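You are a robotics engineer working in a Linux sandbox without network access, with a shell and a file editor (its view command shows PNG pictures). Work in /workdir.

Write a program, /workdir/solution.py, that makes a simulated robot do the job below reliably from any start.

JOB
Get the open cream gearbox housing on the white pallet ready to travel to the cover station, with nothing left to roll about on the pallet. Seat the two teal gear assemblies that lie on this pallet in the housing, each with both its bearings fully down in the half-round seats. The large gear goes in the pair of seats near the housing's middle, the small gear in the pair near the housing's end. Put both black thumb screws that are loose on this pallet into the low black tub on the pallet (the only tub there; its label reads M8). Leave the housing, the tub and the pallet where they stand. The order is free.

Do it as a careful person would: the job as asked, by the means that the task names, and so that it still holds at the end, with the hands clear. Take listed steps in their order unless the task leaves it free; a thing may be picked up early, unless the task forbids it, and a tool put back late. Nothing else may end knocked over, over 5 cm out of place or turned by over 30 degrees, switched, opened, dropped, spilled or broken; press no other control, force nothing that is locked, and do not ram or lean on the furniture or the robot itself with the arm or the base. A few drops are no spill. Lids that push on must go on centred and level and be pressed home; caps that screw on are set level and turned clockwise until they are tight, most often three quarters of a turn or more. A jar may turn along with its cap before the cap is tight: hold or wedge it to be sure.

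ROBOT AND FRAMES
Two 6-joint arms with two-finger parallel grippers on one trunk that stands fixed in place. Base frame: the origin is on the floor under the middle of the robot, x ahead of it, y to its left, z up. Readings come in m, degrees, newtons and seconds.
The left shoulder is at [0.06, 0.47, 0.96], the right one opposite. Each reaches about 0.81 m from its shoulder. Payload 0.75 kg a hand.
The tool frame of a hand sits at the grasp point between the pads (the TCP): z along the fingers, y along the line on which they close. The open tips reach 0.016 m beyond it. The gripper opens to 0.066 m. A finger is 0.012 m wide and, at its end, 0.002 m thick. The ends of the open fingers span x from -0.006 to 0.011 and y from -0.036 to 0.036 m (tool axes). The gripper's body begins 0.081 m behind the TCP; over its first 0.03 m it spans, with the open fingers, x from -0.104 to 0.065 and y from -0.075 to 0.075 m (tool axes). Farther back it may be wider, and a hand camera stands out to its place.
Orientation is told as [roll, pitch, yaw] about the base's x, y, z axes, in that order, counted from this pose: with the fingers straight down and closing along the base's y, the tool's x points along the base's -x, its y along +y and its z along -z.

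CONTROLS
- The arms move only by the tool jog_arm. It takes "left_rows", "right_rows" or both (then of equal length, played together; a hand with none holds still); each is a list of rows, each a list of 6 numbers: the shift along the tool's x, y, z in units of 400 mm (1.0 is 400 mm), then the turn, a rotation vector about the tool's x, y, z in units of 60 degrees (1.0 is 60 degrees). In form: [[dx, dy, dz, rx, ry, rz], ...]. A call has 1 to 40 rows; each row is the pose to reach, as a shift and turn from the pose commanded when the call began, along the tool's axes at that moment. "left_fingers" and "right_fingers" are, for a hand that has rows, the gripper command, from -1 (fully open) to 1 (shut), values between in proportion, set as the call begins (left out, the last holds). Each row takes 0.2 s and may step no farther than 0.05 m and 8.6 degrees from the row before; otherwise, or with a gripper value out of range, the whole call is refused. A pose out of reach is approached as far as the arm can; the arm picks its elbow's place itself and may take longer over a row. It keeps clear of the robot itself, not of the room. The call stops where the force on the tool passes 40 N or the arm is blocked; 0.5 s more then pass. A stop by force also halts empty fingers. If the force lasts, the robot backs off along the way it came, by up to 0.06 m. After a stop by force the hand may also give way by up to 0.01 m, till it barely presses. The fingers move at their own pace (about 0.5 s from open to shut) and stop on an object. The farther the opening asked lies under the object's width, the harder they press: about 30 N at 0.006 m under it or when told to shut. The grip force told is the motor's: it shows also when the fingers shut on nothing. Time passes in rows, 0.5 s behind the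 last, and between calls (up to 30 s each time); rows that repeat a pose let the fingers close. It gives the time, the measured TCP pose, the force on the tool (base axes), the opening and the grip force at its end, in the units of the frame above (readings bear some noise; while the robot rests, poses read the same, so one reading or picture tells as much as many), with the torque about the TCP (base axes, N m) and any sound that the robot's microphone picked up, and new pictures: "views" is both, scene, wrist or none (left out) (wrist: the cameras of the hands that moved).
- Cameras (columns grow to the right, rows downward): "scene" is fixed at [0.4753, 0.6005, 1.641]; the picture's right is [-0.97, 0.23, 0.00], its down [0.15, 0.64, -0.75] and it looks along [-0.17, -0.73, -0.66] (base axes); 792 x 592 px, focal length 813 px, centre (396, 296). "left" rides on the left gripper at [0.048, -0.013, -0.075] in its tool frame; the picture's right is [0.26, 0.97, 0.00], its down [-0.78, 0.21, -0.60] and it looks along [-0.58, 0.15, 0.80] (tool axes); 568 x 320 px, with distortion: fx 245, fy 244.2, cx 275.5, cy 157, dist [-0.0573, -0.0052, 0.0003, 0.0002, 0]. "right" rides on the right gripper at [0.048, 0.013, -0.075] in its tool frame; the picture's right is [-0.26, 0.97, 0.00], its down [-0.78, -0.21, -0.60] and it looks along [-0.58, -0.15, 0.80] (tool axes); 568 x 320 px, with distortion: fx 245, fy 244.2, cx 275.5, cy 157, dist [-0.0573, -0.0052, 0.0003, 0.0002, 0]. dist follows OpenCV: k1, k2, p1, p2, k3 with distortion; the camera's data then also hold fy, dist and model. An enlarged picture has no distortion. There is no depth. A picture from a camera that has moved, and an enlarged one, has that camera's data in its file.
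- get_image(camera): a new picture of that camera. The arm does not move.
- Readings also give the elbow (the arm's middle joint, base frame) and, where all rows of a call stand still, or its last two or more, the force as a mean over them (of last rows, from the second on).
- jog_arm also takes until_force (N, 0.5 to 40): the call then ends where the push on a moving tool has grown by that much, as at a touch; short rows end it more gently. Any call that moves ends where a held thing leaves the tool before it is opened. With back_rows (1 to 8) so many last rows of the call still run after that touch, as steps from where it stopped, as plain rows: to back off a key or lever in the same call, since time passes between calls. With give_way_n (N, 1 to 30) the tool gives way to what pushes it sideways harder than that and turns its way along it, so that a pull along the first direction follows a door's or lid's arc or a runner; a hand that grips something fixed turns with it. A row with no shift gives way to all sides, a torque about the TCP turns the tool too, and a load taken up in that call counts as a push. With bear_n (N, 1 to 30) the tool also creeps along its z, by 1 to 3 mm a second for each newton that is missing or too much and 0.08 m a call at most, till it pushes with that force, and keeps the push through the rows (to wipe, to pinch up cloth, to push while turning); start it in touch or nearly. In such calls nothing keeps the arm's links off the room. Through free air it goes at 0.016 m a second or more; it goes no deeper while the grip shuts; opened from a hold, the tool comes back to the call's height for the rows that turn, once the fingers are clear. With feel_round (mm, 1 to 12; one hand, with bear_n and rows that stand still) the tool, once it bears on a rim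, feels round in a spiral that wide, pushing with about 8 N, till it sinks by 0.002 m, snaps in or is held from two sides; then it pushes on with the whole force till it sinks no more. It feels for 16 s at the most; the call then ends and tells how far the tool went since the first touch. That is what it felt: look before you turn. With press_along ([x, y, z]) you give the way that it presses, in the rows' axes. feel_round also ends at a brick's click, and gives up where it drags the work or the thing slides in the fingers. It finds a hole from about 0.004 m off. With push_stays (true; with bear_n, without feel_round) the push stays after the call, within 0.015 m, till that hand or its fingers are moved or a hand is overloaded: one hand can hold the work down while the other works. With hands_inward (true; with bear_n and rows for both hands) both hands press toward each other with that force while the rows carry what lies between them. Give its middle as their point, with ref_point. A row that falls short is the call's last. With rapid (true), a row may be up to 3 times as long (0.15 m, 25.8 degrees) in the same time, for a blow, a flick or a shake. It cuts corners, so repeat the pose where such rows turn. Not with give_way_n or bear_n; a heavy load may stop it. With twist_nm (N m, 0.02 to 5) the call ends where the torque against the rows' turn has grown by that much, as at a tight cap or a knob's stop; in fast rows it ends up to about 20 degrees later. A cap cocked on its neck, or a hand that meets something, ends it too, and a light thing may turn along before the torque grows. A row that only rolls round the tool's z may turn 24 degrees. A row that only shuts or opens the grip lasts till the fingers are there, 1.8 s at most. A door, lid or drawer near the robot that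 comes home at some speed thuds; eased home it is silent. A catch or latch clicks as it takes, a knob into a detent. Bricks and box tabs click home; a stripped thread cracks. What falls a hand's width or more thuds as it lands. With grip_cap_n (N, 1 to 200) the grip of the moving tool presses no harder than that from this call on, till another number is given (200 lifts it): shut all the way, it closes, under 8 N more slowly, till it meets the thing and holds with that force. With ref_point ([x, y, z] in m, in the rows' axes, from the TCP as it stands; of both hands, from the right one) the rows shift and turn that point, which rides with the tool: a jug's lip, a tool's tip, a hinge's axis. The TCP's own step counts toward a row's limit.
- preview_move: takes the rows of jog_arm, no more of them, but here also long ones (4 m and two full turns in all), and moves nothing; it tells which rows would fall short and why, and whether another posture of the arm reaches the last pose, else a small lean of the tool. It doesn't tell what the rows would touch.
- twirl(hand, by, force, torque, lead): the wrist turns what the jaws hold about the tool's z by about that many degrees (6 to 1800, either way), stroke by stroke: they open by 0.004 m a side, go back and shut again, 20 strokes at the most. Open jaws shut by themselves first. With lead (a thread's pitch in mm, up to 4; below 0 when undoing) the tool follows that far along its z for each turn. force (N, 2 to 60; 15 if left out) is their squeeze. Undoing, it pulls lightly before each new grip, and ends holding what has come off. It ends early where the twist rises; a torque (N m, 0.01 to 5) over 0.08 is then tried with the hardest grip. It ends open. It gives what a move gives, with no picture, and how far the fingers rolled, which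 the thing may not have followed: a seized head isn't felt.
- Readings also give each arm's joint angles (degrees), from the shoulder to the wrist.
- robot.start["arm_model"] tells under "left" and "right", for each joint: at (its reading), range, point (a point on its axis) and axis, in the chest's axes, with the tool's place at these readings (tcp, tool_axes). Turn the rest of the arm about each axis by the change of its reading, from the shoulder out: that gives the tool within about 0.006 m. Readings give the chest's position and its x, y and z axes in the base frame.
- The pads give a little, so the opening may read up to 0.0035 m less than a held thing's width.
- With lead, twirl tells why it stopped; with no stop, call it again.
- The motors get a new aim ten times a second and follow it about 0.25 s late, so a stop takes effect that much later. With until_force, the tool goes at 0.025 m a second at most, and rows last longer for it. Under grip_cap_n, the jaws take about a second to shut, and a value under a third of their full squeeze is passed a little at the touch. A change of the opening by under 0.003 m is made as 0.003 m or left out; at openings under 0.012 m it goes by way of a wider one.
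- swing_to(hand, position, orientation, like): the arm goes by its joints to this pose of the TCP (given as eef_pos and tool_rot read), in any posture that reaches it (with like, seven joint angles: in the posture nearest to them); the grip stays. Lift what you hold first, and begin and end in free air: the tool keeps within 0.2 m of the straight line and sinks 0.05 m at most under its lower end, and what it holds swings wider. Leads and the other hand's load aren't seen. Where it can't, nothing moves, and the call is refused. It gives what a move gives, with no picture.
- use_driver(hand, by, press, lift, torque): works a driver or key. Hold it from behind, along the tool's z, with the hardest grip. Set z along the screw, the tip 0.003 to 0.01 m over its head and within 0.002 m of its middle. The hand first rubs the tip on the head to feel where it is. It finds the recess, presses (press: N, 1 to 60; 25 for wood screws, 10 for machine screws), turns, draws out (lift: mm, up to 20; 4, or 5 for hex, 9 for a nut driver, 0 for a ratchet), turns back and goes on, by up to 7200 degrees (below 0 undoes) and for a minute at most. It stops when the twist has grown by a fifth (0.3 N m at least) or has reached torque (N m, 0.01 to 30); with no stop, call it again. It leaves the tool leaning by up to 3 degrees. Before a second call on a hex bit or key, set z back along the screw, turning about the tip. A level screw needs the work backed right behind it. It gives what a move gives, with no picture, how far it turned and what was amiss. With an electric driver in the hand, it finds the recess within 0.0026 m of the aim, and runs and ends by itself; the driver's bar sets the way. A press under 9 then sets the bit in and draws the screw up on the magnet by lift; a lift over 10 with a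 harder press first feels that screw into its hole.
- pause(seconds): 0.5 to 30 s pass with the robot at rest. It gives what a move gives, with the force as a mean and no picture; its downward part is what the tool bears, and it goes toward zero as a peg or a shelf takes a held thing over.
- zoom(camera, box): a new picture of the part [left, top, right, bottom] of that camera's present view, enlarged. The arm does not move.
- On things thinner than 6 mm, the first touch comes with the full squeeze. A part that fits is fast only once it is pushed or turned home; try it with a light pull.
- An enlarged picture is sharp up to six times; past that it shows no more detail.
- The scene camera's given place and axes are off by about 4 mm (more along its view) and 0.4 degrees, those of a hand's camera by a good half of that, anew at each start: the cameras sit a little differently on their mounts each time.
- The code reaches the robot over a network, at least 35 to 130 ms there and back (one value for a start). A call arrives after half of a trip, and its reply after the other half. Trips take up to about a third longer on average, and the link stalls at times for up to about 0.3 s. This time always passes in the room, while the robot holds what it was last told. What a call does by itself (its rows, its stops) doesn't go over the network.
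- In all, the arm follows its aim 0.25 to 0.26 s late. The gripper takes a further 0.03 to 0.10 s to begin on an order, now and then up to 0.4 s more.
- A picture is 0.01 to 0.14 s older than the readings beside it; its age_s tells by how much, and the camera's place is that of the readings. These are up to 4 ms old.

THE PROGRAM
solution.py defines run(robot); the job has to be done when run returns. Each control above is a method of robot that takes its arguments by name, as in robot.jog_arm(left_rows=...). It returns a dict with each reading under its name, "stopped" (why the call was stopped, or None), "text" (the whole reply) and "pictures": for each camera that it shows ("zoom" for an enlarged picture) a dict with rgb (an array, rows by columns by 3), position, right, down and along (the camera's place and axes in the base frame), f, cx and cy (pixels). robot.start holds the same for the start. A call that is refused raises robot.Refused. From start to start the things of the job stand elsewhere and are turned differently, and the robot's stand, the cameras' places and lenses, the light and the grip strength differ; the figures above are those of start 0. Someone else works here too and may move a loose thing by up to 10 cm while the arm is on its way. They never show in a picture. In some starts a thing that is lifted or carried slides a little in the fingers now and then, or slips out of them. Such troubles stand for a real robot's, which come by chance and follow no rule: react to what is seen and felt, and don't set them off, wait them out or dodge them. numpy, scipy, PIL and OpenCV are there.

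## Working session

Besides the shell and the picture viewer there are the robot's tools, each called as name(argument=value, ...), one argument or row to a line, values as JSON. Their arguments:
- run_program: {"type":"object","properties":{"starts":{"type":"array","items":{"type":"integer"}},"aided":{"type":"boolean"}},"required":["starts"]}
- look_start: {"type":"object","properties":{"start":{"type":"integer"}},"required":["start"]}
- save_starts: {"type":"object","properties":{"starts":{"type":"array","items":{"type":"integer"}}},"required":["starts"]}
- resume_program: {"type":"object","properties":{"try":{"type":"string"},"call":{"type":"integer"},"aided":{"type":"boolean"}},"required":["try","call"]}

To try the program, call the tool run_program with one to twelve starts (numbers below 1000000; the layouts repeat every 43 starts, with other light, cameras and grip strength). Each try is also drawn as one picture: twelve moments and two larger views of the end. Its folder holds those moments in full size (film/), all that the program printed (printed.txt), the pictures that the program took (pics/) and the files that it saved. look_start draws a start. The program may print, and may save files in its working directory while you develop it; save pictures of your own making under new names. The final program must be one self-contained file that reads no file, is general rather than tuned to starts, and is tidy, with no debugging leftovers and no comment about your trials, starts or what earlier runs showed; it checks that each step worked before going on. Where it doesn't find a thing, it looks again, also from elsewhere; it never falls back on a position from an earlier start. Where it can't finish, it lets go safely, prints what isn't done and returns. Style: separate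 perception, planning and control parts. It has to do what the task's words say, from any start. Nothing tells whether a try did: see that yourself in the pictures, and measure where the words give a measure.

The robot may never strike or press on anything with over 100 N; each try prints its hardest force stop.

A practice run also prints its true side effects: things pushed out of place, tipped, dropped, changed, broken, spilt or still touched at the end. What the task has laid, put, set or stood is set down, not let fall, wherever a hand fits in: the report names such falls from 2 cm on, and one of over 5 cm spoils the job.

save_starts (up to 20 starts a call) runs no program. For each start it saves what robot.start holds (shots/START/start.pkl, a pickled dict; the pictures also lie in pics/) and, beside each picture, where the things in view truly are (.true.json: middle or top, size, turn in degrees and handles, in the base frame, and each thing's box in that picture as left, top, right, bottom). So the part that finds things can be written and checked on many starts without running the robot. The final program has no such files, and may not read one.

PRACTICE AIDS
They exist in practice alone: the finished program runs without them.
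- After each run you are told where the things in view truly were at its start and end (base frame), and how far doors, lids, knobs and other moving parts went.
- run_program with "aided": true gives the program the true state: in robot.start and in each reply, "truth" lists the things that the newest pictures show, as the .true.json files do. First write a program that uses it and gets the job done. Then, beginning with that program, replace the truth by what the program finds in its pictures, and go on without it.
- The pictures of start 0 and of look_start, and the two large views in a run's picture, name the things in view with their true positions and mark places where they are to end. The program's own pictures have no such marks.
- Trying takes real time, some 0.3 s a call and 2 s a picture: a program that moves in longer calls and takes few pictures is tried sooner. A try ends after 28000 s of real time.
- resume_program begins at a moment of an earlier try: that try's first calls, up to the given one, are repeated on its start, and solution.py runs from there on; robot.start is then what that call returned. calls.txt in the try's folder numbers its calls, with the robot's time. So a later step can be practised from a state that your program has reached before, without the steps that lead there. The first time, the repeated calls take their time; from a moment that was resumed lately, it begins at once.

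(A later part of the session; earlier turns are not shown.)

```bash
cd /workdir && cat src/f_job.py src/e_control.py
```

```text
# ======================================================================================
# The job
# ======================================================================================

SAG = 0.25 * DEG  # about what the weight of a gear may bend a joint by


class Job:
    """Takes stock of the pallet, moves one thing, and so on until nothing is left to do."""
    MOST_STEPS = 14
    MOST_VANTAGES = 6

    def __init__(self, robot):
        self.robot, self.world = robot, World()
        self.hands = [Hand(robot, name) for name in ("left", "right")]
        self.last_look = {hand: hand.reported for hand in self.hands}
        self.scene_offset = Offset()
        for offset in [self.scene_offset] + [hand.arm.offset for hand in self.hands]:
            self.world.belief.add(offset, offset.PRIOR)
        self.upset = False  # whether a setback may have left something fallen over

    # ---- Looking

    def look(self, hand, sag=0.0):
        """Look through the hand's camera; returns the things seen, with the hand's load if it shows."""
        view, seen = hand.view(), []
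        self.world.belief.loosen([hand.arm.offset], HandOffset.drift(remoteness(self.last_look[hand], hand.reported), sag))
        self.last_look[hand] = hand.reported
        pose = fit_held(view, hand.held, hand.tool, Bulk(hand.gap).screens(hand.tool)) if hand.load else None
        if pose is not None:
            hand.load.pose = inverse(hand.tool) @ pose
            seen.append(hand.load)
        self.world.regain(view, hand.screens)
        return seen + self.world.observe(view, hand.screens)

    def scene_view(self):
        """A picture from the scene camera, enlarged on the pallet once its place is known."""
        view = View.of(self.robot.get_image(camera="scene")["pictures"]["scene"])
        if self.world.pallet:
            corners = np.stack(grid((-0.2, 0.2), (-0.185, 0.185), (0.0, 0.07)), axis=1)
            pixels = np.clip(view.project(apply(self.world.pallet.pose, corners)), 0, view.size)
            box = [int(edge) for edge in (*pixels.min(axis=0), *pixels.max(axis=0))]
            view = View.of(self.robot.zoom(camera="scene", box=box)["pictures"]["zoom"])
        return view.mount(self.scene_offset, view.pose, np.eye(4))

    def take_stock(self):
        """Find everything anew with the scene camera, and what that does not show with the hands' cameras."""
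        world = self.world
        self.park()
        if world.pallet is None:
            world.locate(self.scene_view(), [])
        world.stir()
        world.doubted = {body for body in world.things if body.shape is not SCREW}
        view = self.scene_view()
        world.backdrop = world.backdrop or view
        if world.one(HOUSING) in world.observe(view, []):
            world.find_pallet(view, [])
        world.survey(view, [], self.upset)
        if world.screws_in_tub and not world.find(view, [], SCREW):
            world.find(view, [], SCREW, fallen=True)
        if world.missing():
            self.look_around(view)

    def look_around(self, scene):
        """Look from the places that show most of what has not been seen yet, until nothing is missing."""
        world = self.world
        ground = world.pallet or world.one(HOUSING) or Body(PALLET, pose_of(world.WORKSPACE))
        middle = ground.position * (1, 1, 0) + PALLET_TOP * Z
        spots = middle + PALLET.spots(25 * MM, 8 * MM) + 20 * MM * Z
        weights = np.where(in_sight(scene, spots, world.things), 0.25, 1.0)
        for attempt in range(self.MOST_VANTAGES):
            (tool, _), hand = max(((plan_vantage(hand.arm, hand.lens, middle, spots, weights, world.things), hand) for hand in self.hands),
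                                  key=lambda option: option[0][1])
            self.park(but=hand)
            self.travel(hand, tool, FULL_GAP)
            self.look(hand)
            world.survey(hand.last_view, hand.screens, self.upset or attempt > 2)
            if not world.missing():
                return
            weights *= np.where(in_sight(hand.last_view, spots, hand.screens + world.things), 0.25, 1.0)

    def inspect(self, hand, near, bodies, tries=2):
        """Look at the bodies from above a pose, and if need be from another place; True if all were seen."""
        tools = plan_viewpoints(hand.arm, hand.lens, hand.bulk, near, bodies, self.world.things)
        for tool in tools[:1] + [tool for tool in tools if remoteness(tool, tools[0]) > 45 * MM][:tries - 1]:
            self.travel(hand, tool)
            if set(bodies) <= set(self.look(hand)):
                return True
        return False

    # ---- Moving

    def travel(self, hand, goal, opening=None):
        """An empty hand keeps above where things may have been moved to; a load is carried low."""
        far = norm(hand.miss(goal)) > 70 * MM
        lowest = PALLET_TOP + 0.13 if hand.load is None and norm(hand.miss(goal)[:2]) > 0.15 else 0.0
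        points = Bulk(opening or hand.gap, hand.load).points
        corners = plan_route(hand.arm, hand.tool, hand.arm.within_reach(goal), points, self.world.things, lowest)
        hand.go(corners, 22 * MM if far else 9 * MM, opening)

    def withdraw(self, hand, distance):
        """Draw the hand straight up or back along its fingers, whichever leaves more room."""
        ways = hand.arm.raised(hand.tool, distance), backed(hand.tool, distance)
        rooms = [clearance(apply(tool, hand.bulk.points), self.world.things) for tool in ways]
        hand.settle(ways[int(rooms[0] < min(rooms[1], 10 * MM))], (5, 5, 4), 3)

    def park(self, but=None):
        """Draw the hands back, out of each other's way and out of the scene camera's."""
        for hand in self.hands:
            goal = hand.arm.posed(hand.arm.shoulder + [0.16, np.sign(hand.arm.shoulder[1]) * 0.12, 0.17])
            if hand is not but and norm(hand.miss(goal)) > 30 * MM:
                self.travel(hand, goal)
                hand.confirm_aim()

    # ---- Taking and putting

    def take(self, hand, body):
        def plan(present):
            grip = plan_grip(hand.arm, body, self.world.others(body), present)
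            if grip is None:
                raise Setback(f"there is no room to take the {body.shape.name}")
            return grip

        def in_view():
            self.world.belief.loosen([body], spread_of((1.5, 1.5, 0), (0, 0, 10 if body.shape is SCREW else 1)))
            return body in self.look(hand)

        def sight():
            if not in_view():
                self.world.remove(body)
                self.world.mirages += [body.position] * (body.shape is SCREW)
                self.world.survey(hand.last_view, hand.screens, fallen=True)
                raise Setback(f"the {body.shape.name} is not where it was")

        grip = plan(None)
        self.inspect(hand, grip.tool, [self.world.one(HOUSING)], tries=1)
        for back in (75 * MM, 35 * MM):
            self.travel(hand, backed(grip.tool, back), grip.opening)
            sight()
            grip = plan(hand.tool)
        if norm(hand.miss(backed(grip.tool, 35 * MM))) > 14 * MM:
            self.travel(hand, backed(grip.tool, 35 * MM), grip.opening)
        hand.go([backed(grip.tool, 7 * MM)], opening=grip.opening)
        hand.settle(grip.tool, (2, 2, 2.5), 3)
        relative = inverse(body.pose) @ grip.tool
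        in_view()
        hand.settle(body.pose @ relative, (2.5, 2.5, 3), 2)
        hand.set_fingers(0)
        self.world.remove(body)
        if not -4.5 * MM < hand.gap - width_between_fingers(body.shape, grip.hold) < 1.5 * MM:
            hand.set_fingers(grip.opening)
            raise Setback(f"the fingers did not shut squarely on the {body.shape.name}")
        hand.load = Body(body.shape, inverse(hand.tool) @ body.pose @ relative @ grip.hold)
        self.look(hand)
        body.pose = hand.held.pose
        self.withdraw(hand, 28 * MM)
        self.look(hand, SAG * (body.shape in GEARS))

    def let_go(self, hand, opening):
        hand.load = None
        hand.set_fingers(opening)
        hand.rise(14 * MM)

    def plan_rest(self, hand, place, present=None):
        rest = place.plan(hand.arm, hand.load.shape, hand.load.pose, self.world.things, present)
        if rest is None:
            raise Setback(f"there is no room to set the {hand.load.shape.name} down")
        return rest

    def arrived(self, hand, berth, above):
        """Whether the load is seen to be in the berth, or no higher than this above it."""
        self.world.stir()
        seen = self.look(hand)
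        return (hand.load in seen or hand.load.shape is SCREW) and berth.holds(hand.held, 7 * MM, above)

    def lower(self, hand, berth, rest):
        """Bring the load down into the berth, checking half way that it has not caught; True if it got there."""
        hand.settle(shifted(rest, 30 * MM * Z), (0.8, 2, 3), 5)
        hand.wriggle(shifted(rest, 10 * MM * Z), (0.8, 2, 3), 2.5 * MM)
        if not self.arrived(hand, berth, 18 * MM):
            return False
        hand.settle(shifted(rest, berth.pose[:3, 3] - apply(rest, hand.focus)), (2, 2, 2.5), 3)
        return self.arrived(hand, berth, 5 * MM)

    def set_down(self, hand, berth):
        shape, rest = hand.load.shape, self.plan_rest(hand, berth)
        for _ in range(4):
            self.travel(hand, hand.arm.raised(rest.tool, 40 * MM))
            self.look(hand)
            rest = self.plan_rest(hand, berth, hand.tool)
            if self.lower(hand, berth, rest.tool):
                break
            hand.rise(40 * MM + berth.pose[2, 3] - hand.held.position[2])
            self.look(hand)
            rest = self.plan_rest(hand, berth, hand.tool)
            self.inspect(hand, rest.tool, [berth.anchor])
        else:
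            raise Setback(f"the {shape.name} would not go down")
        body = hand.held
        self.world.add(body, spread_of(4, 4))
        self.let_go(hand, rest.opening)
        self.travel(hand, backed(hand.tool, 30 * MM))
        hand.set_fingers(FULL_GAP)
        self.look(hand, SAG * (shape in GEARS))
        self.inspect(hand, rest.tool, [body, berth.anchor])

    def put_in_tub(self, hand, floor):
        """A hand that has sunk a little too deep is left there, as it might jump when raised."""
        rest = self.plan_rest(hand, floor, hand.tool)
        self.travel(hand, hand.arm.raised(rest.tool, 35 * MM))
        self.look(hand)
        rest = self.plan_rest(hand, floor, hand.tool)
        hand.go([hand.arm.raised(rest.tool, 12 * MM)])
        for _ in range(5):
            hand.settle(shifted(rest.tool, -np.clip(hand.miss(rest.tool)[2], 0, 5 * MM) * Z), (3, 3, 2.5), 1)
        if not floor.is_close_below(hand.held):
            raise Setback("the thumb screw did not get down into the tub")
        self.let_go(hand, rest.opening)
        self.world.screws_in_tub += 1
        self.travel(hand, backed(hand.tool, 40 * MM))

    def put(self, hand, place):
        for _ in range(2):
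            if self.inspect(hand, self.plan_rest(hand, place).tool, [place.anchor]):
                (self.set_down if isinstance(place, Berth) else self.put_in_tub)(hand, place)
                return
            self.world.doubted.add(place.anchor)
            self.world.survey(self.scene_view(), [], fallen=False)
            self.world.survey(hand.last_view, hand.screens, fallen=False)
        raise Setback(f"the {place.anchor.shape.name} is not where it was")

    def put_back(self, hand, berth):
        """Set the load down where it came from or, failing that, straight below the hand."""
        try:
            self.set_down(hand, berth)
        except Setback as setback:
            self.note(setback)
        if hand.load:
            try:
                hand.sink()
            finally:
                self.let_go(hand, hand.gap + 14 * MM)

    def carry_out(self, transfer):
        hand = next(hand for hand in self.hands if hand.arm is transfer.arm)
        self.park(but=hand)
        try:
            self.take(hand, transfer.body)
            self.put(hand, transfer.place)
        except Setback as setback:
            self.note(setback)
            hand.arm.setbacks[transfer.body.shape] += 1
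            if hand.load:
                self.put_back(hand, berth_at(transfer.body.pose, self.world.one(HOUSING)))
            else:
                self.withdraw(hand, 40 * MM)

    def note(self, setback):
        print(f"Setback: {setback}.")
        self.upset = True

    # ---- What is left to do

    def loose_gears(self):
        housing = self.world.one(HOUSING)
        return [gear for shape in GEARS for gear in self.world.all(shape) if not seat_of(housing, shape).holds(gear)]

    def next_transfer(self):
        """Screws come first, while one that falls into the housing can still be fetched out."""
        arms, world = [hand.arm for hand in self.hands], self.world
        housing, tub = world.one(HOUSING), world.one(TUB)
        if not (housing and world.pallet):
            return None
        transfers = [plan_transfer(arms, screw, Floor(tub), screw_stopovers(world.pallet, housing, world.others(screw)), world.others(screw))
                     for screw in world.all(SCREW) if tub]
        if not any(transfer.cost < 40 for transfer in transfers):
            transfers += plan_seating(arms, housing, self.loose_gears(), world.things)
        return min((transfer for transfer in transfers if np.isfinite(transfer.cost)), key=lambda transfer: transfer.cost, default=None)

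    def undone(self):
        world = self.world
        return ([f"a {shape.name} was not found" for shape in world.missing()]
                + [f"the {gear.shape.name} is not in its seats" for gear in (self.loose_gears() if world.one(HOUSING) else [])]
                + ["a thumb screw is not in the tub" for _ in world.all(SCREW)])

    def work(self):
        for steps_left in range(self.MOST_STEPS, -1, -1):
            try:
                self.take_stock()
                transfer = self.next_transfer() if steps_left else None
                if transfer is None:
                    self.park()
                    break
                self.carry_out(transfer)
            except Setback as setback:
                self.note(setback)
        print("Not done: " + "; ".join(self.undone()) + "." if self.undone() else "Both gears are seated, and both screws are in the tub.")


def run(robot):
    Job(robot).work()


# ======================================================================================
# Control
# ======================================================================================

class Setback(Exception):
    """A step did not work out. The job takes stock and goes on from there."""


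class Friction:
    """How far beyond its goal each joint must be aimed, turning back or forth; refined while moving."""
    USUAL = np.array([[-0.15, -0.7, -0.6, -0.2, -0.4, -0.2], [0.15, 0.8, 0.4, 0.2, 0.15, 0.2]]) * DEG
    STRETCHED = np.array([[0, -7.0, 0, 0, 0, 0], [0, -1.5, 0, 0, 0, 0]]) * DEG  # more for each metre of the upper arm's span
    LOADED = np.array([[0, -3.3, -1.1, 0, -0.5, 0], [0, -1.7, -0.7, 0, -0.5, 0]]) * DEG  # and for each kilogram in the hand
    LEEWAY = np.array([0.7, 1.6, 1.6, 1.2, 1.2, 1.2]) * DEG
    EASING = np.array([0, 3, 0.3, 0, 0, 0]) * DEG  # how fast a heavy joint at rest is eased off the brink of slipping

    def __init__(self, arm):
        self.arm, self.learnt, self.mass = arm, np.zeros((2, 6)), 0.0
        self.lead, self.run, self.eased = np.zeros((3, 6))  # run: how far each joint has last been asked to turn one way

    def usual(self, pose):
        upper, _, hinge, _ = self.arm.links(pose)
        return self.USUAL + self.STRETCHED * dot(np.cross(upper, -Z), hinge) + self.LOADED * self.mass

    def relax(self, pose):
        """The lead at which the joints push on nothing, where a stop leaves them."""
        back, forth = self.usual(pose) + self.learnt - self.LOADED * self.mass
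        self.lead, self.run = 0.3 * back + 0.7 * forth, np.zeros(6)
        return self.lead

    def advance(self, pose, turns):
        """The lead to give the joints after they are asked to turn by this much more.

        While only one of shoulder and elbow turns, the other leans the same way, so that their friction reads as little force.
        """
        back, forth = self.usual(pose) + self.learnt
        other = turns[[0, 2, 1, 3, 4, 5]]
        resting = (self.EASING > 0) & (np.abs(turns) < 0.015 * DEG + 0.03 * np.abs(other))
        leaning = np.where(resting, np.clip(other / (0.1 * DEG), -0.4, 0.4), np.sign(turns))
        missing = (back + forth) / 2 + leaning * (forth - back) / 2 - self.lead
        most = np.where(resting, self.EASING, np.where(missing * turns > 0, 10, 0.3) * np.abs(turns))
        change = np.clip(missing, -most, most)
        self.lead, self.eased = self.lead + change, (self.eased + change) * resting
        self.run = np.where(resting, self.run, self.run * (self.run * turns > 0) + turns)
        return self.lead

    def learn(self, pose, lag):
        """Take note of how far the joints came to rest behind their aim; returns what is believable of it."""
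        usual, way, asked = self.usual(pose), np.sign(self.run), np.abs(self.run)
        moved = asked - (lag - self.lead) * way
        dragged, stuck = (moved > 0.25 * DEG) & (asked > 0.4 * DEG), (moved < 0.35 * asked) & (asked > 0.08 * DEG)
        lag = np.clip(lag, usual[0] - self.LEEWAY, usual[1] + self.LEEWAY)
        same_way = np.array([way < 0, way > 0])
        surprise = np.sum((lag - self.eased - usual - self.learnt) * same_way, axis=0)
        self.learnt += surprise * np.where(same_way, 0.7, 0.3) * dragged + surprise * same_way * (stuck & (surprise * way > 0))
        self.lead, self.run = lag + 0.1 * DEG * way * stuck, np.zeros(6)
        return lag


class Hand:
    """Moves one arm by its readings, and keeps what its fingers hold."""
    PICTURE_BOX = [50, 0, 510, 259]
    ROWS = 24
    LIGHT_JOINTS = np.array([1, 0, 0, 1, 1, 1])  # the less weight a joint bears, the better it follows small moves
    ALL_BUT_SHOULDER = np.array([1, 0, 1, 1, 1, 1])

    def __init__(self, robot, name):
        self.robot, self.name = robot, name
        self.arm = Arm(name, robot.start["arm_model"][name], np.array(robot.start["chest position"]))
        self.friction = Friction(self.arm)
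        self._read(robot.start)
        upright = pose_of(self.reported[:3, 3], DOWN)
        self.aim = upright if norm(difference(upright, self.reported)) < 1.5 * DEG else self.reported
        self.mount = inverse(self.reported) @ camera_pose(robot.start["pictures"][name])
        self.mount_shifts = []
        self.load = None  # the held body, its pose being in the tool frame
        self.lens = None  # the camera, its pose being in the tool frame
        self.last_view = self.view()

    def _read(self, reply):
        axes = Rotation.from_euler("xyz", reply[self.name + "_tool_rot"], degrees=True).as_matrix() @ DOWN
        self.reported = pose_of(reply[self.name + "_eef_pos"], axes)
        self.gap, self.joints = reply[self.name + "_finger_gap"], list(reply[self.name + "_joint angles"])

    @property
    def tool(self):
        return self.arm.offset.true(self.reported)

    @property
    def held(self):
        return Body(self.load.shape, self.tool @ self.load.pose)

    @property
    def bulk(self):
        return Bulk(self.gap, self.load)

    @property
    def screens(self):
        return self.bulk.screens(self.tool)

    def view(self):
        """A picture from the hand's camera, placed where the fingertips show that camera to sit."""
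        view = View.of(self.robot.zoom(camera=self.name, box=self.PICTURE_BOX)["pictures"]["zoom"])
        self.reported = view.pose @ inverse(self.mount)
        if self.load is None and len(self.mount_shifts) < 7:
            fit = fit_near(view, Body(Fingertips(self.gap), self.reported), [], spread_of(3, 0.25), 14)
            if fit.share > 0.75:
                self.mount_shifts.append(apply(inverse(fit.pose), view.eye) - self.mount[:3, 3])
        self.lens = view.at(shifted(self.mount, np.median(self.mount_shifts or [np.zeros(3)], axis=0)))
        self.last_view = view.mount(self.arm.offset, self.reported, self.lens.pose)
        return view

    def _move(self, control, **order):
        try:
            reply = control(**order)
        except self.robot.Refused as refusal:
            raise Setback(f"a move was refused ({refusal})") from refusal
        self._read(reply)
        return reply

    def _jog(self, aims, opening):
        """Pass the arm's aim through these poses; False if the arm was stopped."""
        steps = np.reshape([difference(self.aim, aim) for aim in aims], (-1, 2, 3))
        order = {self.name + "_rows": (steps @ self.aim[:3, :3] / [[0.4], [60 * DEG]]).reshape(-1, 6).tolist()}
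        if opening is not None:
            order[self.name + "_fingers"] = float(np.clip(1 - 2 * opening / FULL_GAP, -1, 1))
        reply = self._move(self.robot.jog_arm, **order)
        self.aim = aims[-1]
        if reply["stopped"]:
            self.aim = self.arm.after(self.reported, self.friction.relax(self.reported))
        if self.load and self.gap < 2 * MM:
            name, self.load = self.load.shape.name, None
            raise Setback(f"the {name} has slipped out of the fingers")
        return not reply["stopped"]

    def confirm_aim(self):
        """Name the arm's aim outright, in free air: rows only ever shift it, and a stop leaves it uncertain."""
        angles = Rotation.from_matrix(self.aim[:3, :3] @ DOWN).as_euler("xyz", degrees=True)
        self._move(self.robot.swing_to, hand=self.name, position=self.aim[:3, 3].tolist(), orientation=angles.tolist(), like=self.joints)
        self.friction.lead = self.arm.turns(self.reported, self.aim)

    def set_fingers(self, opening):
        self._jog([self.aim], opening)
        self.friction.lead = self.arm.turns(self.reported, self.aim)

    def _aims_to(self, start, end):
        """Aims a row apart. Lifting a gear, the shoulder is led slowly, or it sticks."""
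        step = difference(start, end)
        lift = -self.arm.turns(start, end)[1] * (self.friction.mass > 0)
        count = 1 + int(max(norm(step[:3]) / 0.045, norm(step[3:]) / (7.5 * DEG), lift / DEG))
        return [changed(start, step * (index + 1) / count) for index in range(count)]

    def _follow(self, poses, opening):
        """Pass through poses that lie close together; False if the arm was stopped."""
        previous, aims = self.reported, [self.aim]
        self.friction.mass = self.load.shape.mass if self.load else 0.0
        for pose in self.arm.tack(previous, [self.arm.offset.reported(pose) for pose in poses], 26 * MM + 0.055 * self.friction.mass):
            before, lead = self.friction.lead, self.friction.advance(pose, self.arm.turns(previous, pose))
            if np.abs(lead - before).max() > 0.8 * DEG:
                aims += self._aims_to(aims[-1], self.arm.after(previous, lead))
            aims += self._aims_to(aims[-1], self.arm.after(pose, lead))
            previous = pose
        aims += aims[-1:] * (len(aims) > 4)
        if not all(self._jog(aims[first:first + self.ROWS], opening) for first in range(1, len(aims), self.ROWS)):
            return False
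        lag = self.arm.turns(self.reported, self.aim)
        believable = self.friction.learn(self.reported, lag)
        if np.any(believable != lag):
            self.aim = self.arm.after(self.reported, believable)
        return True

    def go(self, corners, step=8 * MM, opening=None):
        """Move along straight lines. Near full stretch friction reads as force, so a stop there is passed over."""
        path = [pose for start, end in zip([self.tool] + corners, corners) for pose in self.arm.glide(start, end, step)]
        for _ in range(8):
            if self._follow(path, opening):
                return
            if self.arm.spare(self.tool) > 45 * MM:
                break
            ahead = min(1 + np.argmin([remoteness(self.tool, pose) for pose in path]), len(path) - 1)
            path = self.arm.glide(self.tool, path[ahead], step) + path[ahead + 1:]
        raise Setback(f"the {self.name} hand was stopped on its way")

    @property
    def focus(self):
        """The point that matters in the tool frame: the middle of the load, or else between the fingertips."""
        return self.load.position if self.load else TIPS

    def miss(self, goal):
        return apply(goal, self.focus) - apply(self.tool, self.focus)

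    def _nearest_move(self, joints, change, tolerance):
        """The turns of these joints that come nearest to a shift and turn of the focus, and their miss in tolerances."""
        tolerance = np.append(np.array(tolerance) * MM, [1.2 * DEG] * 3)
        effect = carry_over(self.tool[:3, :3] @ self.focus) @ self.arm.jacobian(self.reported) * joints / tolerance[:, None]
        turns = np.linalg.lstsq(effect, change / tolerance, rcond=1e-6)[0]
        return turns, np.abs(change / tolerance - effect @ turns).max()

    def _easiest(self, goal, tolerance):
        """The pose within the tolerance of the goal that spares the heavy joints most; None if the hand is there."""
        error = np.append(self.miss(goal), difference(self.tool, goal)[3:])
        for joints, allowed in ((0, 1), (self.LIGHT_JOINTS, 0.7), (self.ALL_BUT_SHOULDER, 0.7)):
            turns, miss = self._nearest_move(joints, error, tolerance)
            if miss < allowed:
                return self.arm.offset.true(self.arm.after(self.reported, turns)) if turns.any() else None
        return goal

    def settle(self, goal, tolerance, tries=4):
        """Correct until the focus is within the tolerance, in mm for each base axis, of its goal."""
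        for _ in range(tries):
            pose = self._easiest(goal, tolerance)
            if pose is None:
                return
            self.go([pose])

    def wriggle(self, goal, tolerance, sway):
        """Go slowly to the goal, swaying along the line between the fingers, so that a load that lands on an edge slides off it."""
        goal = self._easiest(goal, tolerance)
        if goal is not None:
            turns, _ = self._nearest_move(self.LIGHT_JOINTS, np.append(sway * self.tool[:3, 1], np.zeros(3)), (1, 1, 1))
            move = self.arm.jacobian(self.reported) @ turns
            path = zip(self.arm.glide(self.tool, goal, MM), itertools.cycle((0.6, 1, 0, -0.6, -1, 0)))
            self._follow([changed(pose, phase * move) for pose, phase in path] + [goal], None)

    def rise(self, height):
        self.settle(self.arm.raised(self.tool, height), (5, 5, 4), 3)

    def sink(self):
        """Go straight down until the load rests on something."""
        while clearance(apply(self.tool, self.bulk.points), []) > MM:
            level = self.tool[2, 3]
            self.settle(shifted(self.tool, -8 * MM * Z), (5, 5, 4), 2)
            if self.tool[2, 3] > level - 2 * MM:
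                return
```

```bash
cd /workdir && cat runs/027_start58/printed.txt; grep -n -E "^==|^!!|STOP" runs/027_start58/log.txt; ls runs/027_start58 | head -20; ls runs/027_start58/film
```

```text
Setback: the thumb screw is not where it was.
Setback: the thumb screw did not get down into the tub.
Both gears are seated, and both screws are in the tub.
17:== take thumb screw left t49
34:== put thumb screw left t75
57:== take thumb screw left t118
64:!! Setback: the thumb screw is not where it was.
73:== take thumb screw left t158
90:== put thumb screw left t194
109:!! Setback: the thumb screw did not get down into the tub.
110:== put_back thumb screw left t216
111:== set_down thumb screw left t216
137:== take thumb screw left t252
153:== put thumb screw left t284
181:== take small gear left t327
200:== put small gear left t360
204:== set_down small gear left t366
233:== take large gear left t404
251:== put large gear left t436
255:== set_down large gear left t449
283:== take large gear left t484
298:== put large gear left t529
302:== set_down large gear left t534
334:!! Both gears are seated, and both screws are in the tub.
calls.txt
film
film.png
log.txt
pics
printed.txt
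rec.pkl
solution.py
swing.txt
v00.jpg
v01.jpg
v02.jpg
v03.jpg
v04.jpg
v05.jpg
v06.jpg
v07.jpg
v08.jpg
v09.jpg
v10.jpg
00_0s.png
01_29s.png
02_70s.png
03_97s.png
04_132s.png
05_176s.png
06_239s.png
07_282s.png
08_346s.png
09_427s.png
10_512s.png
11_572s.png
```

```bash
cd /workdir && cat src/d_planning.py
```

```text
# ======================================================================================
# Planning
# ======================================================================================

DOWN = np.diag([-1.0, 1.0, -1.0])  # the tool's axes with the fingers straight down
CAMERA = np.array([48, 0, -75]) * MM  # about where a hand's camera sits in the tool frame
EASY_REACH = 28 * MM  # with this much reach to spare the arm moves freely
RELAY_COST = 12.0  # what it counts against a plan to hand a thing on by setting it down
SETBACK_COST = 4.0  # and to try again what has failed before


def penalty(spare, scale):
    """A cost that is 1 where what is to spare equals the scale, and endless where nothing is."""
    return np.where(spare > 0, (scale / np.maximum(spare, 1e-9)) ** 2, np.inf)


class Arm:
    """An arm with its elbow up and a ball wrist. Poses are true ones, unless named reported."""

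    def __init__(self, name, model, chest):
        point = np.array(model["point"])
        self.name, self.offset = name, HandOffset(self.jacobian)
        self.shoulder = chest + point[1]
        self.upper, self.fore = norm(point[3] - point[1]), norm(point[5] - point[3])
        self.hand = norm(np.array(model["tcp"]) - point[5])
        self.pitch_limit, self.roll_limit = model["range"][5][1] * DEG, model["range"][6][1] * DEG
        self.setbacks = collections.Counter()  # how often this arm has failed with each shape

    def to_wrist(self, reported):
        return reported[..., :3, 3] - self.hand * reported[..., :3, 2] - self.shoulder

    def links(self, reported):
        """The upper arm and the forearm as vectors, and the axes of the elbow and of the wrist's pitch."""
        line = self.to_wrist(reported)
        length, line = np.minimum(norm(line), self.upper + self.fore - 2 * MM), unit(line)
        hinge = unit(np.cross(Z, line))
        along = (self.upper ** 2 + length ** 2 - self.fore ** 2) / (2 * length)
        upper = times(along, line) + times(np.sqrt(np.maximum(self.upper ** 2 - along ** 2, 0)), np.cross(line, hinge))
        fore = times(length, line) - upper
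        return upper, fore, hinge, unit(np.cross(fore, reported[..., :3, 2]))

    def jacobian(self, reported):
        upper, fore, hinge, pitch_axis = self.links(reported)
        hand = self.hand * reported[..., :3, 2]
        axes = np.stack(np.broadcast_arrays(Z, hinge, hinge, unit(fore), pitch_axis, unit(hand)), axis=-1)
        levers = np.stack([upper + fore + hand] * 2 + [fore + hand] + [hand] * 3, axis=-1)
        return np.concatenate([np.cross(axes, levers, axis=-2), axes], axis=-2)

    def turns(self, start, end):
        """The turns of the joints between two reported poses that lie close together."""
        change = difference(start, end)
        return np.linalg.solve(self.jacobian(changed(start, change / 2)), change)

    def after(self, start, turns):
        """The reported pose after small turns of the joints."""
        return changed(start, self.jacobian(changed(start, self.jacobian(start) @ turns / 2)) @ turns)

    def spare(self, tool):
        """How much farther the arm could stretch."""
        return self.upper + self.fore - norm(self.to_wrist(self.offset.reported(tool)))

    def strain(self, tool):
        """A cost that grows without bound as the arm nears its reach or a joint its end."""
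        reported = self.offset.reported(tool)
        _, fore, hinge, pitch_axis = self.links(reported)
        twist, pitch, roll = np.arccos(np.clip([dot(hinge, pitch_axis), dot(unit(fore), reported[..., :3, 2]),
                                                dot(pitch_axis, reported[..., :3, 1])], -1, 1))
        spare_angle = np.minimum.reduce([self.pitch_limit - pitch, pitch - 10 * DEG, self.roll_limit - roll, 120 * DEG - twist])
        return penalty(self.upper + self.fore - norm(self.to_wrist(reported)) - 4 * MM, 20 * MM) + penalty(spare_angle - 2 * DEG, 8 * DEG)

    def within_reach(self, tool, spare=9 * MM):
        """The pose, drawn level towards the shoulder if it is too far out."""
        line = self.to_wrist(self.offset.reported(tool))
        level = line * (1, 1, 0)
        limit = np.sqrt(np.maximum((self.upper + self.fore - spare) ** 2 - line[..., 2] ** 2, 0.01))
        return shifted(tool, -times(np.maximum(norm(level) - limit, 0), unit(level)))

    def heading(self, position):
        return np.arctan2(position[..., 1] - self.shoulder[1], position[..., 0] - self.shoulder[0])

    def posed(self, position, lean=(0, 0, 0), twist=0.0):
        """The tool pointing down, twisted away from the arm's own plane, then leant by a rotation vector."""
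        return pose_of(position, rotation(lean) @ rotation(times(self.heading(position) + twist, Z)) @ DOWN)

    def attitude(self, tool):
        """The position, the lean and the twist of a pose, as posed takes them."""
        lean = turn_onto(-Z, tool[:3, 2])
        twist = yaw_of(rotation(-self.heading(tool[:3, 3]) * Z) @ rotation(-lean) @ tool[:3, :3] @ DOWN)
        return np.concatenate([tool[:3, 3], lean, [twist]])

    def glide(self, start, end, step):
        """Poses along a straight line, turning the way that keeps the last joint off its ends."""
        first, last = self.attitude(start), self.attitude(end)
        length = max(norm((last - first)[:3]), 0.25 * norm((last - first)[3:]))
        path = np.linspace(first, last, 2 + int(length / step))[1:]
        spare = np.clip(min(self.spare(start), self.spare(end)), 7 * MM, EASY_REACH) - MM
        return list(self.within_reach(self.posed(path[:, :3], path[:, 3:6], path[:, 6]), spare)[:-1]) + [end]

    def straightened(self, reported, angle):
        """The reported pose, turned as before, with the elbow straightened by this angle."""
        _, fore, hinge, _ = self.links(reported)
        return shifted(reported, rotation(-angle * hinge) @ fore - fore)

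    def tack(self, start, path, tight):
        """Reported poses along a path. Where the reach to spare is tight, friction reads as a great force
        if the shoulder rises while the elbow bends; so there the two take turns, which leads above the path."""
        poses, owed = [start], 0.0
        for previous, pose in zip([start] + path, path):
            shoulder, elbow = self.turns(previous, pose)[1:3]
            against = shoulder < -0.03 * abs(elbow) - 0.015 * DEG and self.upper + self.fore - norm(self.to_wrist(poses[-1])) < tight
            owed += max(elbow - 0.2 * shoulder, 0) * against
            poses.append(self.straightened(pose, owed))
            if owed > 8 * DEG or (owed > 0.5 * DEG and (pose is path[-1] or not against)):
                poses += [self.straightened(pose, left) for left in np.linspace(owed, 0, 2 + int(owed / (2.5 * DEG)))[1:]]
                owed = 0.0
        return poses[1:]

    def raised(self, tool, rise):
        """The pose higher up, and drawn in as it rises if it is near full stretch."""
        if rise <= 0:
            return tool
        return self.within_reach(shifted(tool, rise * Z), np.clip(self.spare(tool) + 0.3 * (rise - 30 * MM), 9 * MM, EASY_REACH))


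def clearance(points, bodies, floor=PALLET_TOP):
    """The least room between the points and the bodies or the floor, as far as it matters."""
    room = min(40 * MM, points[:, 2].min() - floor)
    for body in bodies:
        near = points[norm(points - body.position) < body.shape.radius + room]
        if len(near) and room > 0:
            room = min(room, body.distance(near).min())
    return room


def backed(tool, distance):
    return shifted(tool, -distance * tool[:3, 2])


def sights(arm, lens, bulk, tools, targets, things):
    """For each pose of the hand, which target points its camera sees; none where the pose is cramped."""
    seen = np.zeros((len(tools), len(targets)), bool)
    for index in np.flatnonzero(arm.strain(tools) < 3):
        tool = tools[index]
        if clearance(apply(tool, bulk.points), things) > 22 * MM:
            seen[index] = in_sight(lens.at(tool @ lens.pose), targets, bulk.screens(tool) + things)
    return seen


def plan_viewpoints(arm, lens, bulk, near, bodies, things):
    """Poses above the given one and turned like it, those first from which the camera sees most of the bodies."""
    shifts = np.stack(grid(np.arange(-100, 101, 50), np.arange(-100, 101, 50), (70, 120)), axis=1) * MM
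    tools = arm.within_reach(shifted(near, shifts), EASY_REACH + 6 * MM)
    eye = apply(near, CAMERA) + 0.1 * Z
    targets = [apply(body.pose, body.shape.edges(apply(inverse(body.pose), eye)).point[::2]) for body in bodies]
    seen = sights(arm, lens, bulk, tools, np.vstack(targets), things)
    counts = [part.sum(axis=1) for part in np.split(seen, np.cumsum([len(points) for points in targets])[:-1], axis=1)]
    worth = np.prod(counts, axis=0) ** (1 / len(bodies)) / (1 + (norm(tools[:, :3, 3] - near[:3, 3]) / 0.17) ** 2)
    return [tools[index] for index in np.argsort(-worth) if worth[index] > 0]


def plan_vantage(arm, lens, middle, spots, weights, things):
    """A pose high over the pallet from which the camera sees spots of the greatest weight, and that weight."""
    x, y, lean, twist = grid(np.arange(-210, 71, 70) * MM, np.arange(-180, 181, 90) * MM, (0, -25 * DEG), np.array([-50, 0, 50]) * DEG)
    tools = arm.within_reach(arm.posed(middle + np.stack([x, y, np.full_like(x, 0.17)], axis=1), times(lean, Y), twist), 1.5 * EASY_REACH)
    nearness = np.minimum(1, 0.3 / norm(spots - apply(tools, CAMERA)[:, None]))
    worth = (sights(arm, lens, Bulk(FULL_GAP), tools, spots, things) * nearness) @ weights
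    return tools[np.argmax(worth)], worth.max()


def plan_route(arm, start, goal, points, obstacles, lowest=0.0, margin=25 * MM):
    """Corners of the lowest path up, across and down on which the points, given in the tool frame, stay clear."""
    ends = [(end[:3, 3], clearance(apply(end, points), obstacles)) for end in (start, goal)]
    best, most = None, -np.inf
    for height in max(lowest, min(start[2, 3], goal[2, 3])) + np.arange(0, 0.22, 15 * MM):
        corners = [arm.raised(end, height - end[2, 3]) for end in (start, goal)] + [goal]
        spare = np.inf
        for pose in itertools.chain(*(arm.glide(a, b, 12 * MM) for a, b in zip([start] + corners, corners))):
            wanted = min([margin] + [room + 0.15 * norm(pose[:3, 3] - position) - 2 * MM for position, room in ends])
            spare = min(spare, clearance(apply(pose, points), obstacles) - wanted)
            if spare <= most:
                break
        else:
            best, most = corners, spare
            if spare >= 0:
                break
    return best


class Grip:
    """A tool pose for taking or leaving a body, with the body's pose in the shut hand."""

    def __init__(self, tool, hold, opening, cost):
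        self.tool, self.hold, self.opening, self.cost = tool, hold, opening, cost


def best_grip(arm, tools, holds, openings, costs, obstacles, headroom=0.0, load=None, wanted_room=7 * MM):
    """The cheapest of these grips, counting the arm's strain, the camera's slant and the room left."""
    def rooms(tool, opening):
        yield clearance(apply(tool, finger_points(opening)), obstacles, PALLET_TOP - 5 * MM)  # the tips may skim the pallet
        yield clearance(apply(tool, HAND_SURFACE), obstacles)
        for back in (20 * MM, 45 * MM):
            yield clearance(apply(backed(tool, back), Bulk(opening).points), obstacles) + back / 10
        if load is not None:
            yield clearance(apply(tool, load), obstacles) + 5 * MM

    strain = arm.strain(tools)
    if headroom:
        strain = np.maximum(strain, 0.5 * arm.strain(shifted(tools, headroom * Z)))
    costs = costs + strain + 2 * (1 + rotate(tools[:, :3, :3], unit(TIPS - CAMERA))[:, 2])
    holds, openings = np.broadcast_to(holds, tools.shape), np.broadcast_to(openings, costs.shape)
    best, least = None, 60.0
    for index in np.argsort(costs):
        if costs[index] >= least:
            break
        for room in itertools.accumulate(rooms(tools[index], openings[index]), min):
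            cost = costs[index] + penalty(room, wanted_room)
            if cost >= least:
                break
        else:
            best, least = Grip(tools[index], holds[index], openings[index], cost), cost
    return best


def turning_cost(tools, present):
    """A cost for turning the hand away from the way it points now."""
    if present is None:
        return 0.0
    return 10 * (3 - np.einsum("nij,ij->n", tools[:, :3, :3], present[:3, :3]))


@functools.cache
def gear_grips(shape):
    """Grips on the two faces of the wheel of a gear that lies level: tool poses in its frame, holds, openings, swivels, costs.

    The hand leans about the shaft. A swivelled hand reaches farther; the gear then turns on the spot as the fingers shut.
    """
    side, lean, follow, radius, swivel = grid((1, -1), np.arange(-66, 67, 3) * DEG, (0.3, 0.65, 1.0), shape.grip_radii, np.arange(-32, 33, 4) * DEG)
    axes = axes_from(rotation(times(lean, X)) @ -Z, times(side, X))
    lever = times(radius, rotation(times(follow * lean, X)) @ Z)
    square = pose_of(lever - axes @ TIPS, axes)
    tools = turned(square, times(swivel, Z), lever)
    openings = np.array([46, 52, 58, 66]) * MM
    ends = [(way, np.linspace(*finger_corners(FINGER_SECTIONS[:2], way), 6).reshape(-1, 3)) for way in (-1, 1)]
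    rooms = np.array([np.min([shape.discs.distance(apply(tools, point + way * opening / 2 * Y)) for way, points in ends for point in points], axis=0)
                      for opening in openings])
    costs = (penalty(rooms.max(axis=0), 6 * MM) + (swivel / (14 * DEG)) ** 2 + ((radius - radius.min()) / (10 * MM)) ** 2
             + 0.5 * (norm(lever[:, :2]) / (15 * MM)) ** 2 + 0.3 * (1 - follow) ** 2)
    return [values[costs < 30] for values in (tools, inverse(square), openings[rooms.argmax(axis=0)], swivel, costs)]


def plan_gear_grip(arm, gear, obstacles, present=None):
    tools, holds, openings, swivels, costs = gear_grips(gear.shape)
    level = pose_of(gear.position, axes_from(gear.pose[:3, 0], Z)[:, [2, 0, 1]])
    for swivel in set(swivels) - {0}:
        points = apply(turned(level, swivel * Z), gear.shape.surface)
        costs = costs + np.where(swivels == swivel, penalty(min(body.distance(points).min() for body in obstacles), 4 * MM), 0)
    return best_grip(arm, level @ tools, holds @ inverse(level) @ gear.pose, openings, costs + turning_cost(level @ tools, present), obstacles,
                     headroom=28 * MM * (gear.position[2] > PALLET_TOP + 60 * MM))


def plan_rest(arm, shape, hold, place, obstacles, present=None):
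    """A tool pose that brings a held thing to a place, rolled about its axis, and a gear either end first."""
    end, roll = grid((0, np.pi) if shape in GEARS else (0,), np.arange(0, 360, 3) * DEG)
    tools = place @ pose_of(axes=rotation(times(end, Z)) @ rotation(times(roll, X))) @ inverse(hold)
    tools = tools[tools[:, 2, 2] < -0.35]
    costs = 0.8 * (norm((apply(tools, TIPS) - place[:3, 3])[:, :2]) / (15 * MM)) ** 2 + turning_cost(tools, present)
    return best_grip(arm, tools, hold, width_between_fingers(shape, hold) + 12 * MM, costs, obstacles, headroom=28 * MM)


def screw_grasps(screw):
    """Ways to take a screw: the point to shut on, the width there, the heading and tilt of the line between the fingers, a cost.

    A screw is taken across its knob. One that lies may also be taken askew, as it then turns on the spot, or from end to end.
    """
    axis = screw.pose[:3, 0]
    if abs(axis[2]) > 0.8:
        return [(*screw.position, SCREW.grip_width, heading * DEG, 0, 0) for heading in range(0, 360, 10)]
    ends = np.arctan2(axis[1], axis[0]) + np.array([0, np.pi])
    across = [(*screw.position, SCREW.grip_width, end + (90 + skew) * DEG, tilt * DEG, (skew / 10) ** 2 + (tilt / 15) ** 2)
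              for end, skew, tilt in itertools.product(ends, (0, -14, 14), (0, -10, 10, -20, 20, -30, 30))]
    return across + [(*apply(screw.pose, SCREW.middle), SCREW.length, end, 0, 3) for end in ends]


def plan_screw_grip(arm, screw, obstacles, present=None):
    """The fingertips go a little past the middle of the screw, or as far as the pallet lets them."""
    grasps = np.array(screw_grasps(screw))
    which, lean, slack = grid(range(len(grasps)), np.arange(-66, 67, 6) * DEG, np.array([26, 16, 10]) * MM)
    point, (width, heading, tilt, costs) = grasps[which, :3], grasps[which, 3:].T
    axes = rotation(times(heading - np.pi / 2, Z)) @ rotation(times(tilt, X)) @ rotation(times(lean, Y)) @ DOWN
    hang = np.abs(axes[:, 2, 0]) * 5 * MM + np.abs(axes[:, 2, 1]) * ((width + slack) / 2 + 2 * MM)
    depth = np.minimum(6 * MM, (point[:, 2] - PALLET_TOP - hang - MM) / -axes[:, 2, 2])
    tools = pose_of(point + times(depth, axes[:, :, 2]) - axes @ TIPS, axes)
    costs = costs + 0.3 * lean ** 2 + penalty(slack, 14 * MM) + penalty(depth + MM, 4 * MM) + turning_cost(tools, present)
    return best_grip(arm, tools, inverse(tools) @ screw.pose, width + slack, costs, obstacles)


def width_between_fingers(shape, hold):
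    """A screw may be held across or from end to end."""
    return SCREW.length if shape is SCREW and abs(hold[1, 0]) > 0.7 else shape.grip_width


def plan_drop(arm, hold, spots, obstacles, present=None):
    """A tool pose that brings a held screw as low over one of the spots as the hand has room for."""
    way, lean, flip, spot, lift = grid(np.arange(-45, 46, 15) * DEG, np.arange(0, 67, 6) * DEG, (1, -1),
                                       range(len(spots)), np.arange(4, 32, 4.5) * MM)
    closing = rotation(times(arm.heading(spots.mean(axis=0)) + way, Z)) @ Y
    axes = axes_from(rotation(times(-lean, closing)) @ -Z, times(flip, closing))
    screw = apply(hold, SCREW.surface)
    lowest = (axes[:, 2] @ screw[::3].T).min(axis=1)
    tools = pose_of(spots[spot] - (axes @ hold[:3, 3]) * (1, 1, 0) + times(lift - lowest, Z), axes)
    knob = apply(tools, hold[:3, 3])[:, 2] - spots[spot, 2]
    costs = (lift / (12 * MM)) ** 2 + (knob / (50 * MM)) ** 2 + 0.2 * lean ** 2 + turning_cost(tools, present)
    opening = width_between_fingers(SCREW, hold) + 10 * MM
    return best_grip(arm, tools, hold, opening, costs, obstacles, headroom=15 * MM, load=screw, wanted_room=11 * MM)


def plan_grip(arm, body, obstacles, present=None):
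    return (plan_screw_grip if body.shape is SCREW else plan_gear_grip)(arm, body, obstacles, present)


class Berth:
    """A pose for a thing to rest in, given in the frame of the body that the hand sights it by."""

    def __init__(self, anchor, local):
        self.anchor, self.local = anchor, local

    @property
    def pose(self):
        return self.anchor.pose @ self.local

    def plan(self, arm, shape, hold, obstacles, present=None):
        return plan_rest(arm, shape, hold, self.pose, obstacles, present)

    def misses(self, body):
        """Where two points on a thing's axis, a gear's bearings, are from where they would be in the berth."""
        ends = np.outer((-1, 1), body.shape.span * X)
        points = apply(inverse(self.pose) @ body.pose, ends)
        return (points - ends * np.sign(points[1, 0] - points[0, 0])) @ self.pose[:3, :3].T

    def holds(self, body, aside=5 * MM, above=4 * MM):
        misses = self.misses(body)
        return bool(np.all(norm(misses[:, :2]) < aside) and np.all(np.abs(misses[:, 2]) < above))


class Floor:
    """The floor of the tub, as a place for screws."""
    SPOTS = np.stack(grid(np.arange(-45, 46, 15) * MM, np.arange(-26, 27, 13) * MM, [TUB.floor]), axis=1)

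    def __init__(self, tub):
        self.anchor = tub

    def plan(self, arm, shape, hold, obstacles, present=None):
        return plan_drop(arm, hold, apply(self.anchor.pose, self.SPOTS), obstacles, present)

    def is_close_below(self, screw):
        points = apply(inverse(self.anchor.pose) @ screw.pose, SCREW.surface)
        return TUB.contains(points.mean(axis=0) * (1, 1, 0)) and points[:, 2].min() < TUB.floor + 38 * MM


def seat_of(housing, shape):
    return Berth(housing, pose_of(HOUSING.seat(shape.name)))


def berth_at(pose, anchor):
    return Berth(anchor, inverse(anchor.pose) @ pose)


def screw_stopovers(pallet, anchor, things):
    """Berths for a screw, standing or lying on the pallet, clear of the things."""
    spots = apply(pallet.pose, PALLET.spots(30 * MM, 25 * MM))
    room = np.min([body.distance(spots + rise * Z) for body in things for rise in (10 * MM, 45 * MM, 70 * MM)], axis=0)
    rests = [(rest, 24 * MM) for rest in SCREW.rests] + [(rest, 34 * MM) for rest in SCREW.odd_rests[:-1:3]]
    return [berth_at(shifted(rest, spot * (1, 1, 0)), anchor) for rest, wanted in rests for spot in spots[room > wanted]]


class Transfer:
    """One arm taking a body, by a grip if there is one, to a place."""

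    def __init__(self, arm, body, grip, place, obstacles):
        self.arm, self.body, self.place = arm, body, place
        rest = grip and place.plan(arm, body.shape, grip.hold, obstacles)
        self.cost = grip.cost + rest.cost + SETBACK_COST * arm.setbacks[body.shape] ** 2 if rest else np.inf


def plan_transfer(arms, body, place, stopovers, obstacles):
    """The next transfer on the body's cheapest way to the place, if need be by a stopover for the other arm."""
    grips = {arm: plan_grip(arm, body, obstacles) for arm in arms}
    transfers = [Transfer(arm, body, grips[arm], place, obstacles) for arm in arms]
    limit = min(transfer.cost for transfer in transfers) - RELAY_COST - 4
    for first, second in itertools.permutations(arms) if limit > 3 else ():
        legs = [Transfer(first, body, grips[first], stopover, obstacles) for stopover in stopovers]
        relays = [(leg, plan_grip(second, Body(body.shape, leg.place.pose), obstacles)) for leg in legs if leg.cost < limit]
        for leg, grip in sorted((relay for relay in relays if relay[1]), key=lambda relay: relay[0].cost + relay[1].cost)[:3]:
            leg.cost += RELAY_COST + Transfer(second, body, grip, place, obstacles).cost
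            transfers.append(leg)
    return min(transfers, key=lambda transfer: transfer.cost)


def plan_seating(arms, housing, gears, things):
    """The next transfer for each loose gear; its cost counts what seating the other one after it will take."""
    transfers = []
    for gear in gears:
        seat, others = seat_of(housing, gear.shape), [body for body in things if body is not gear]
        stopovers = [seat_of(housing, LARGE_GEAR)] if gear.shape is SMALL_GEAR else []
        stopovers = [stopover for stopover in stopovers if not any(stopover.holds(body, 30 * MM, 40 * MM) for body in things if body.shape in GEARS)]
        transfers.append(plan_transfer(arms, gear, seat, stopovers, others))
        for later in gears:
            if later is not gear:
                obstacles = [body for body in others if body is not later] + [Body(gear.shape, seat.pose)]
                transfers[-1].cost += min(plan_transfer(arms, later, seat_of(housing, later.shape), [], obstacles).cost, 200)
    return transfers
```

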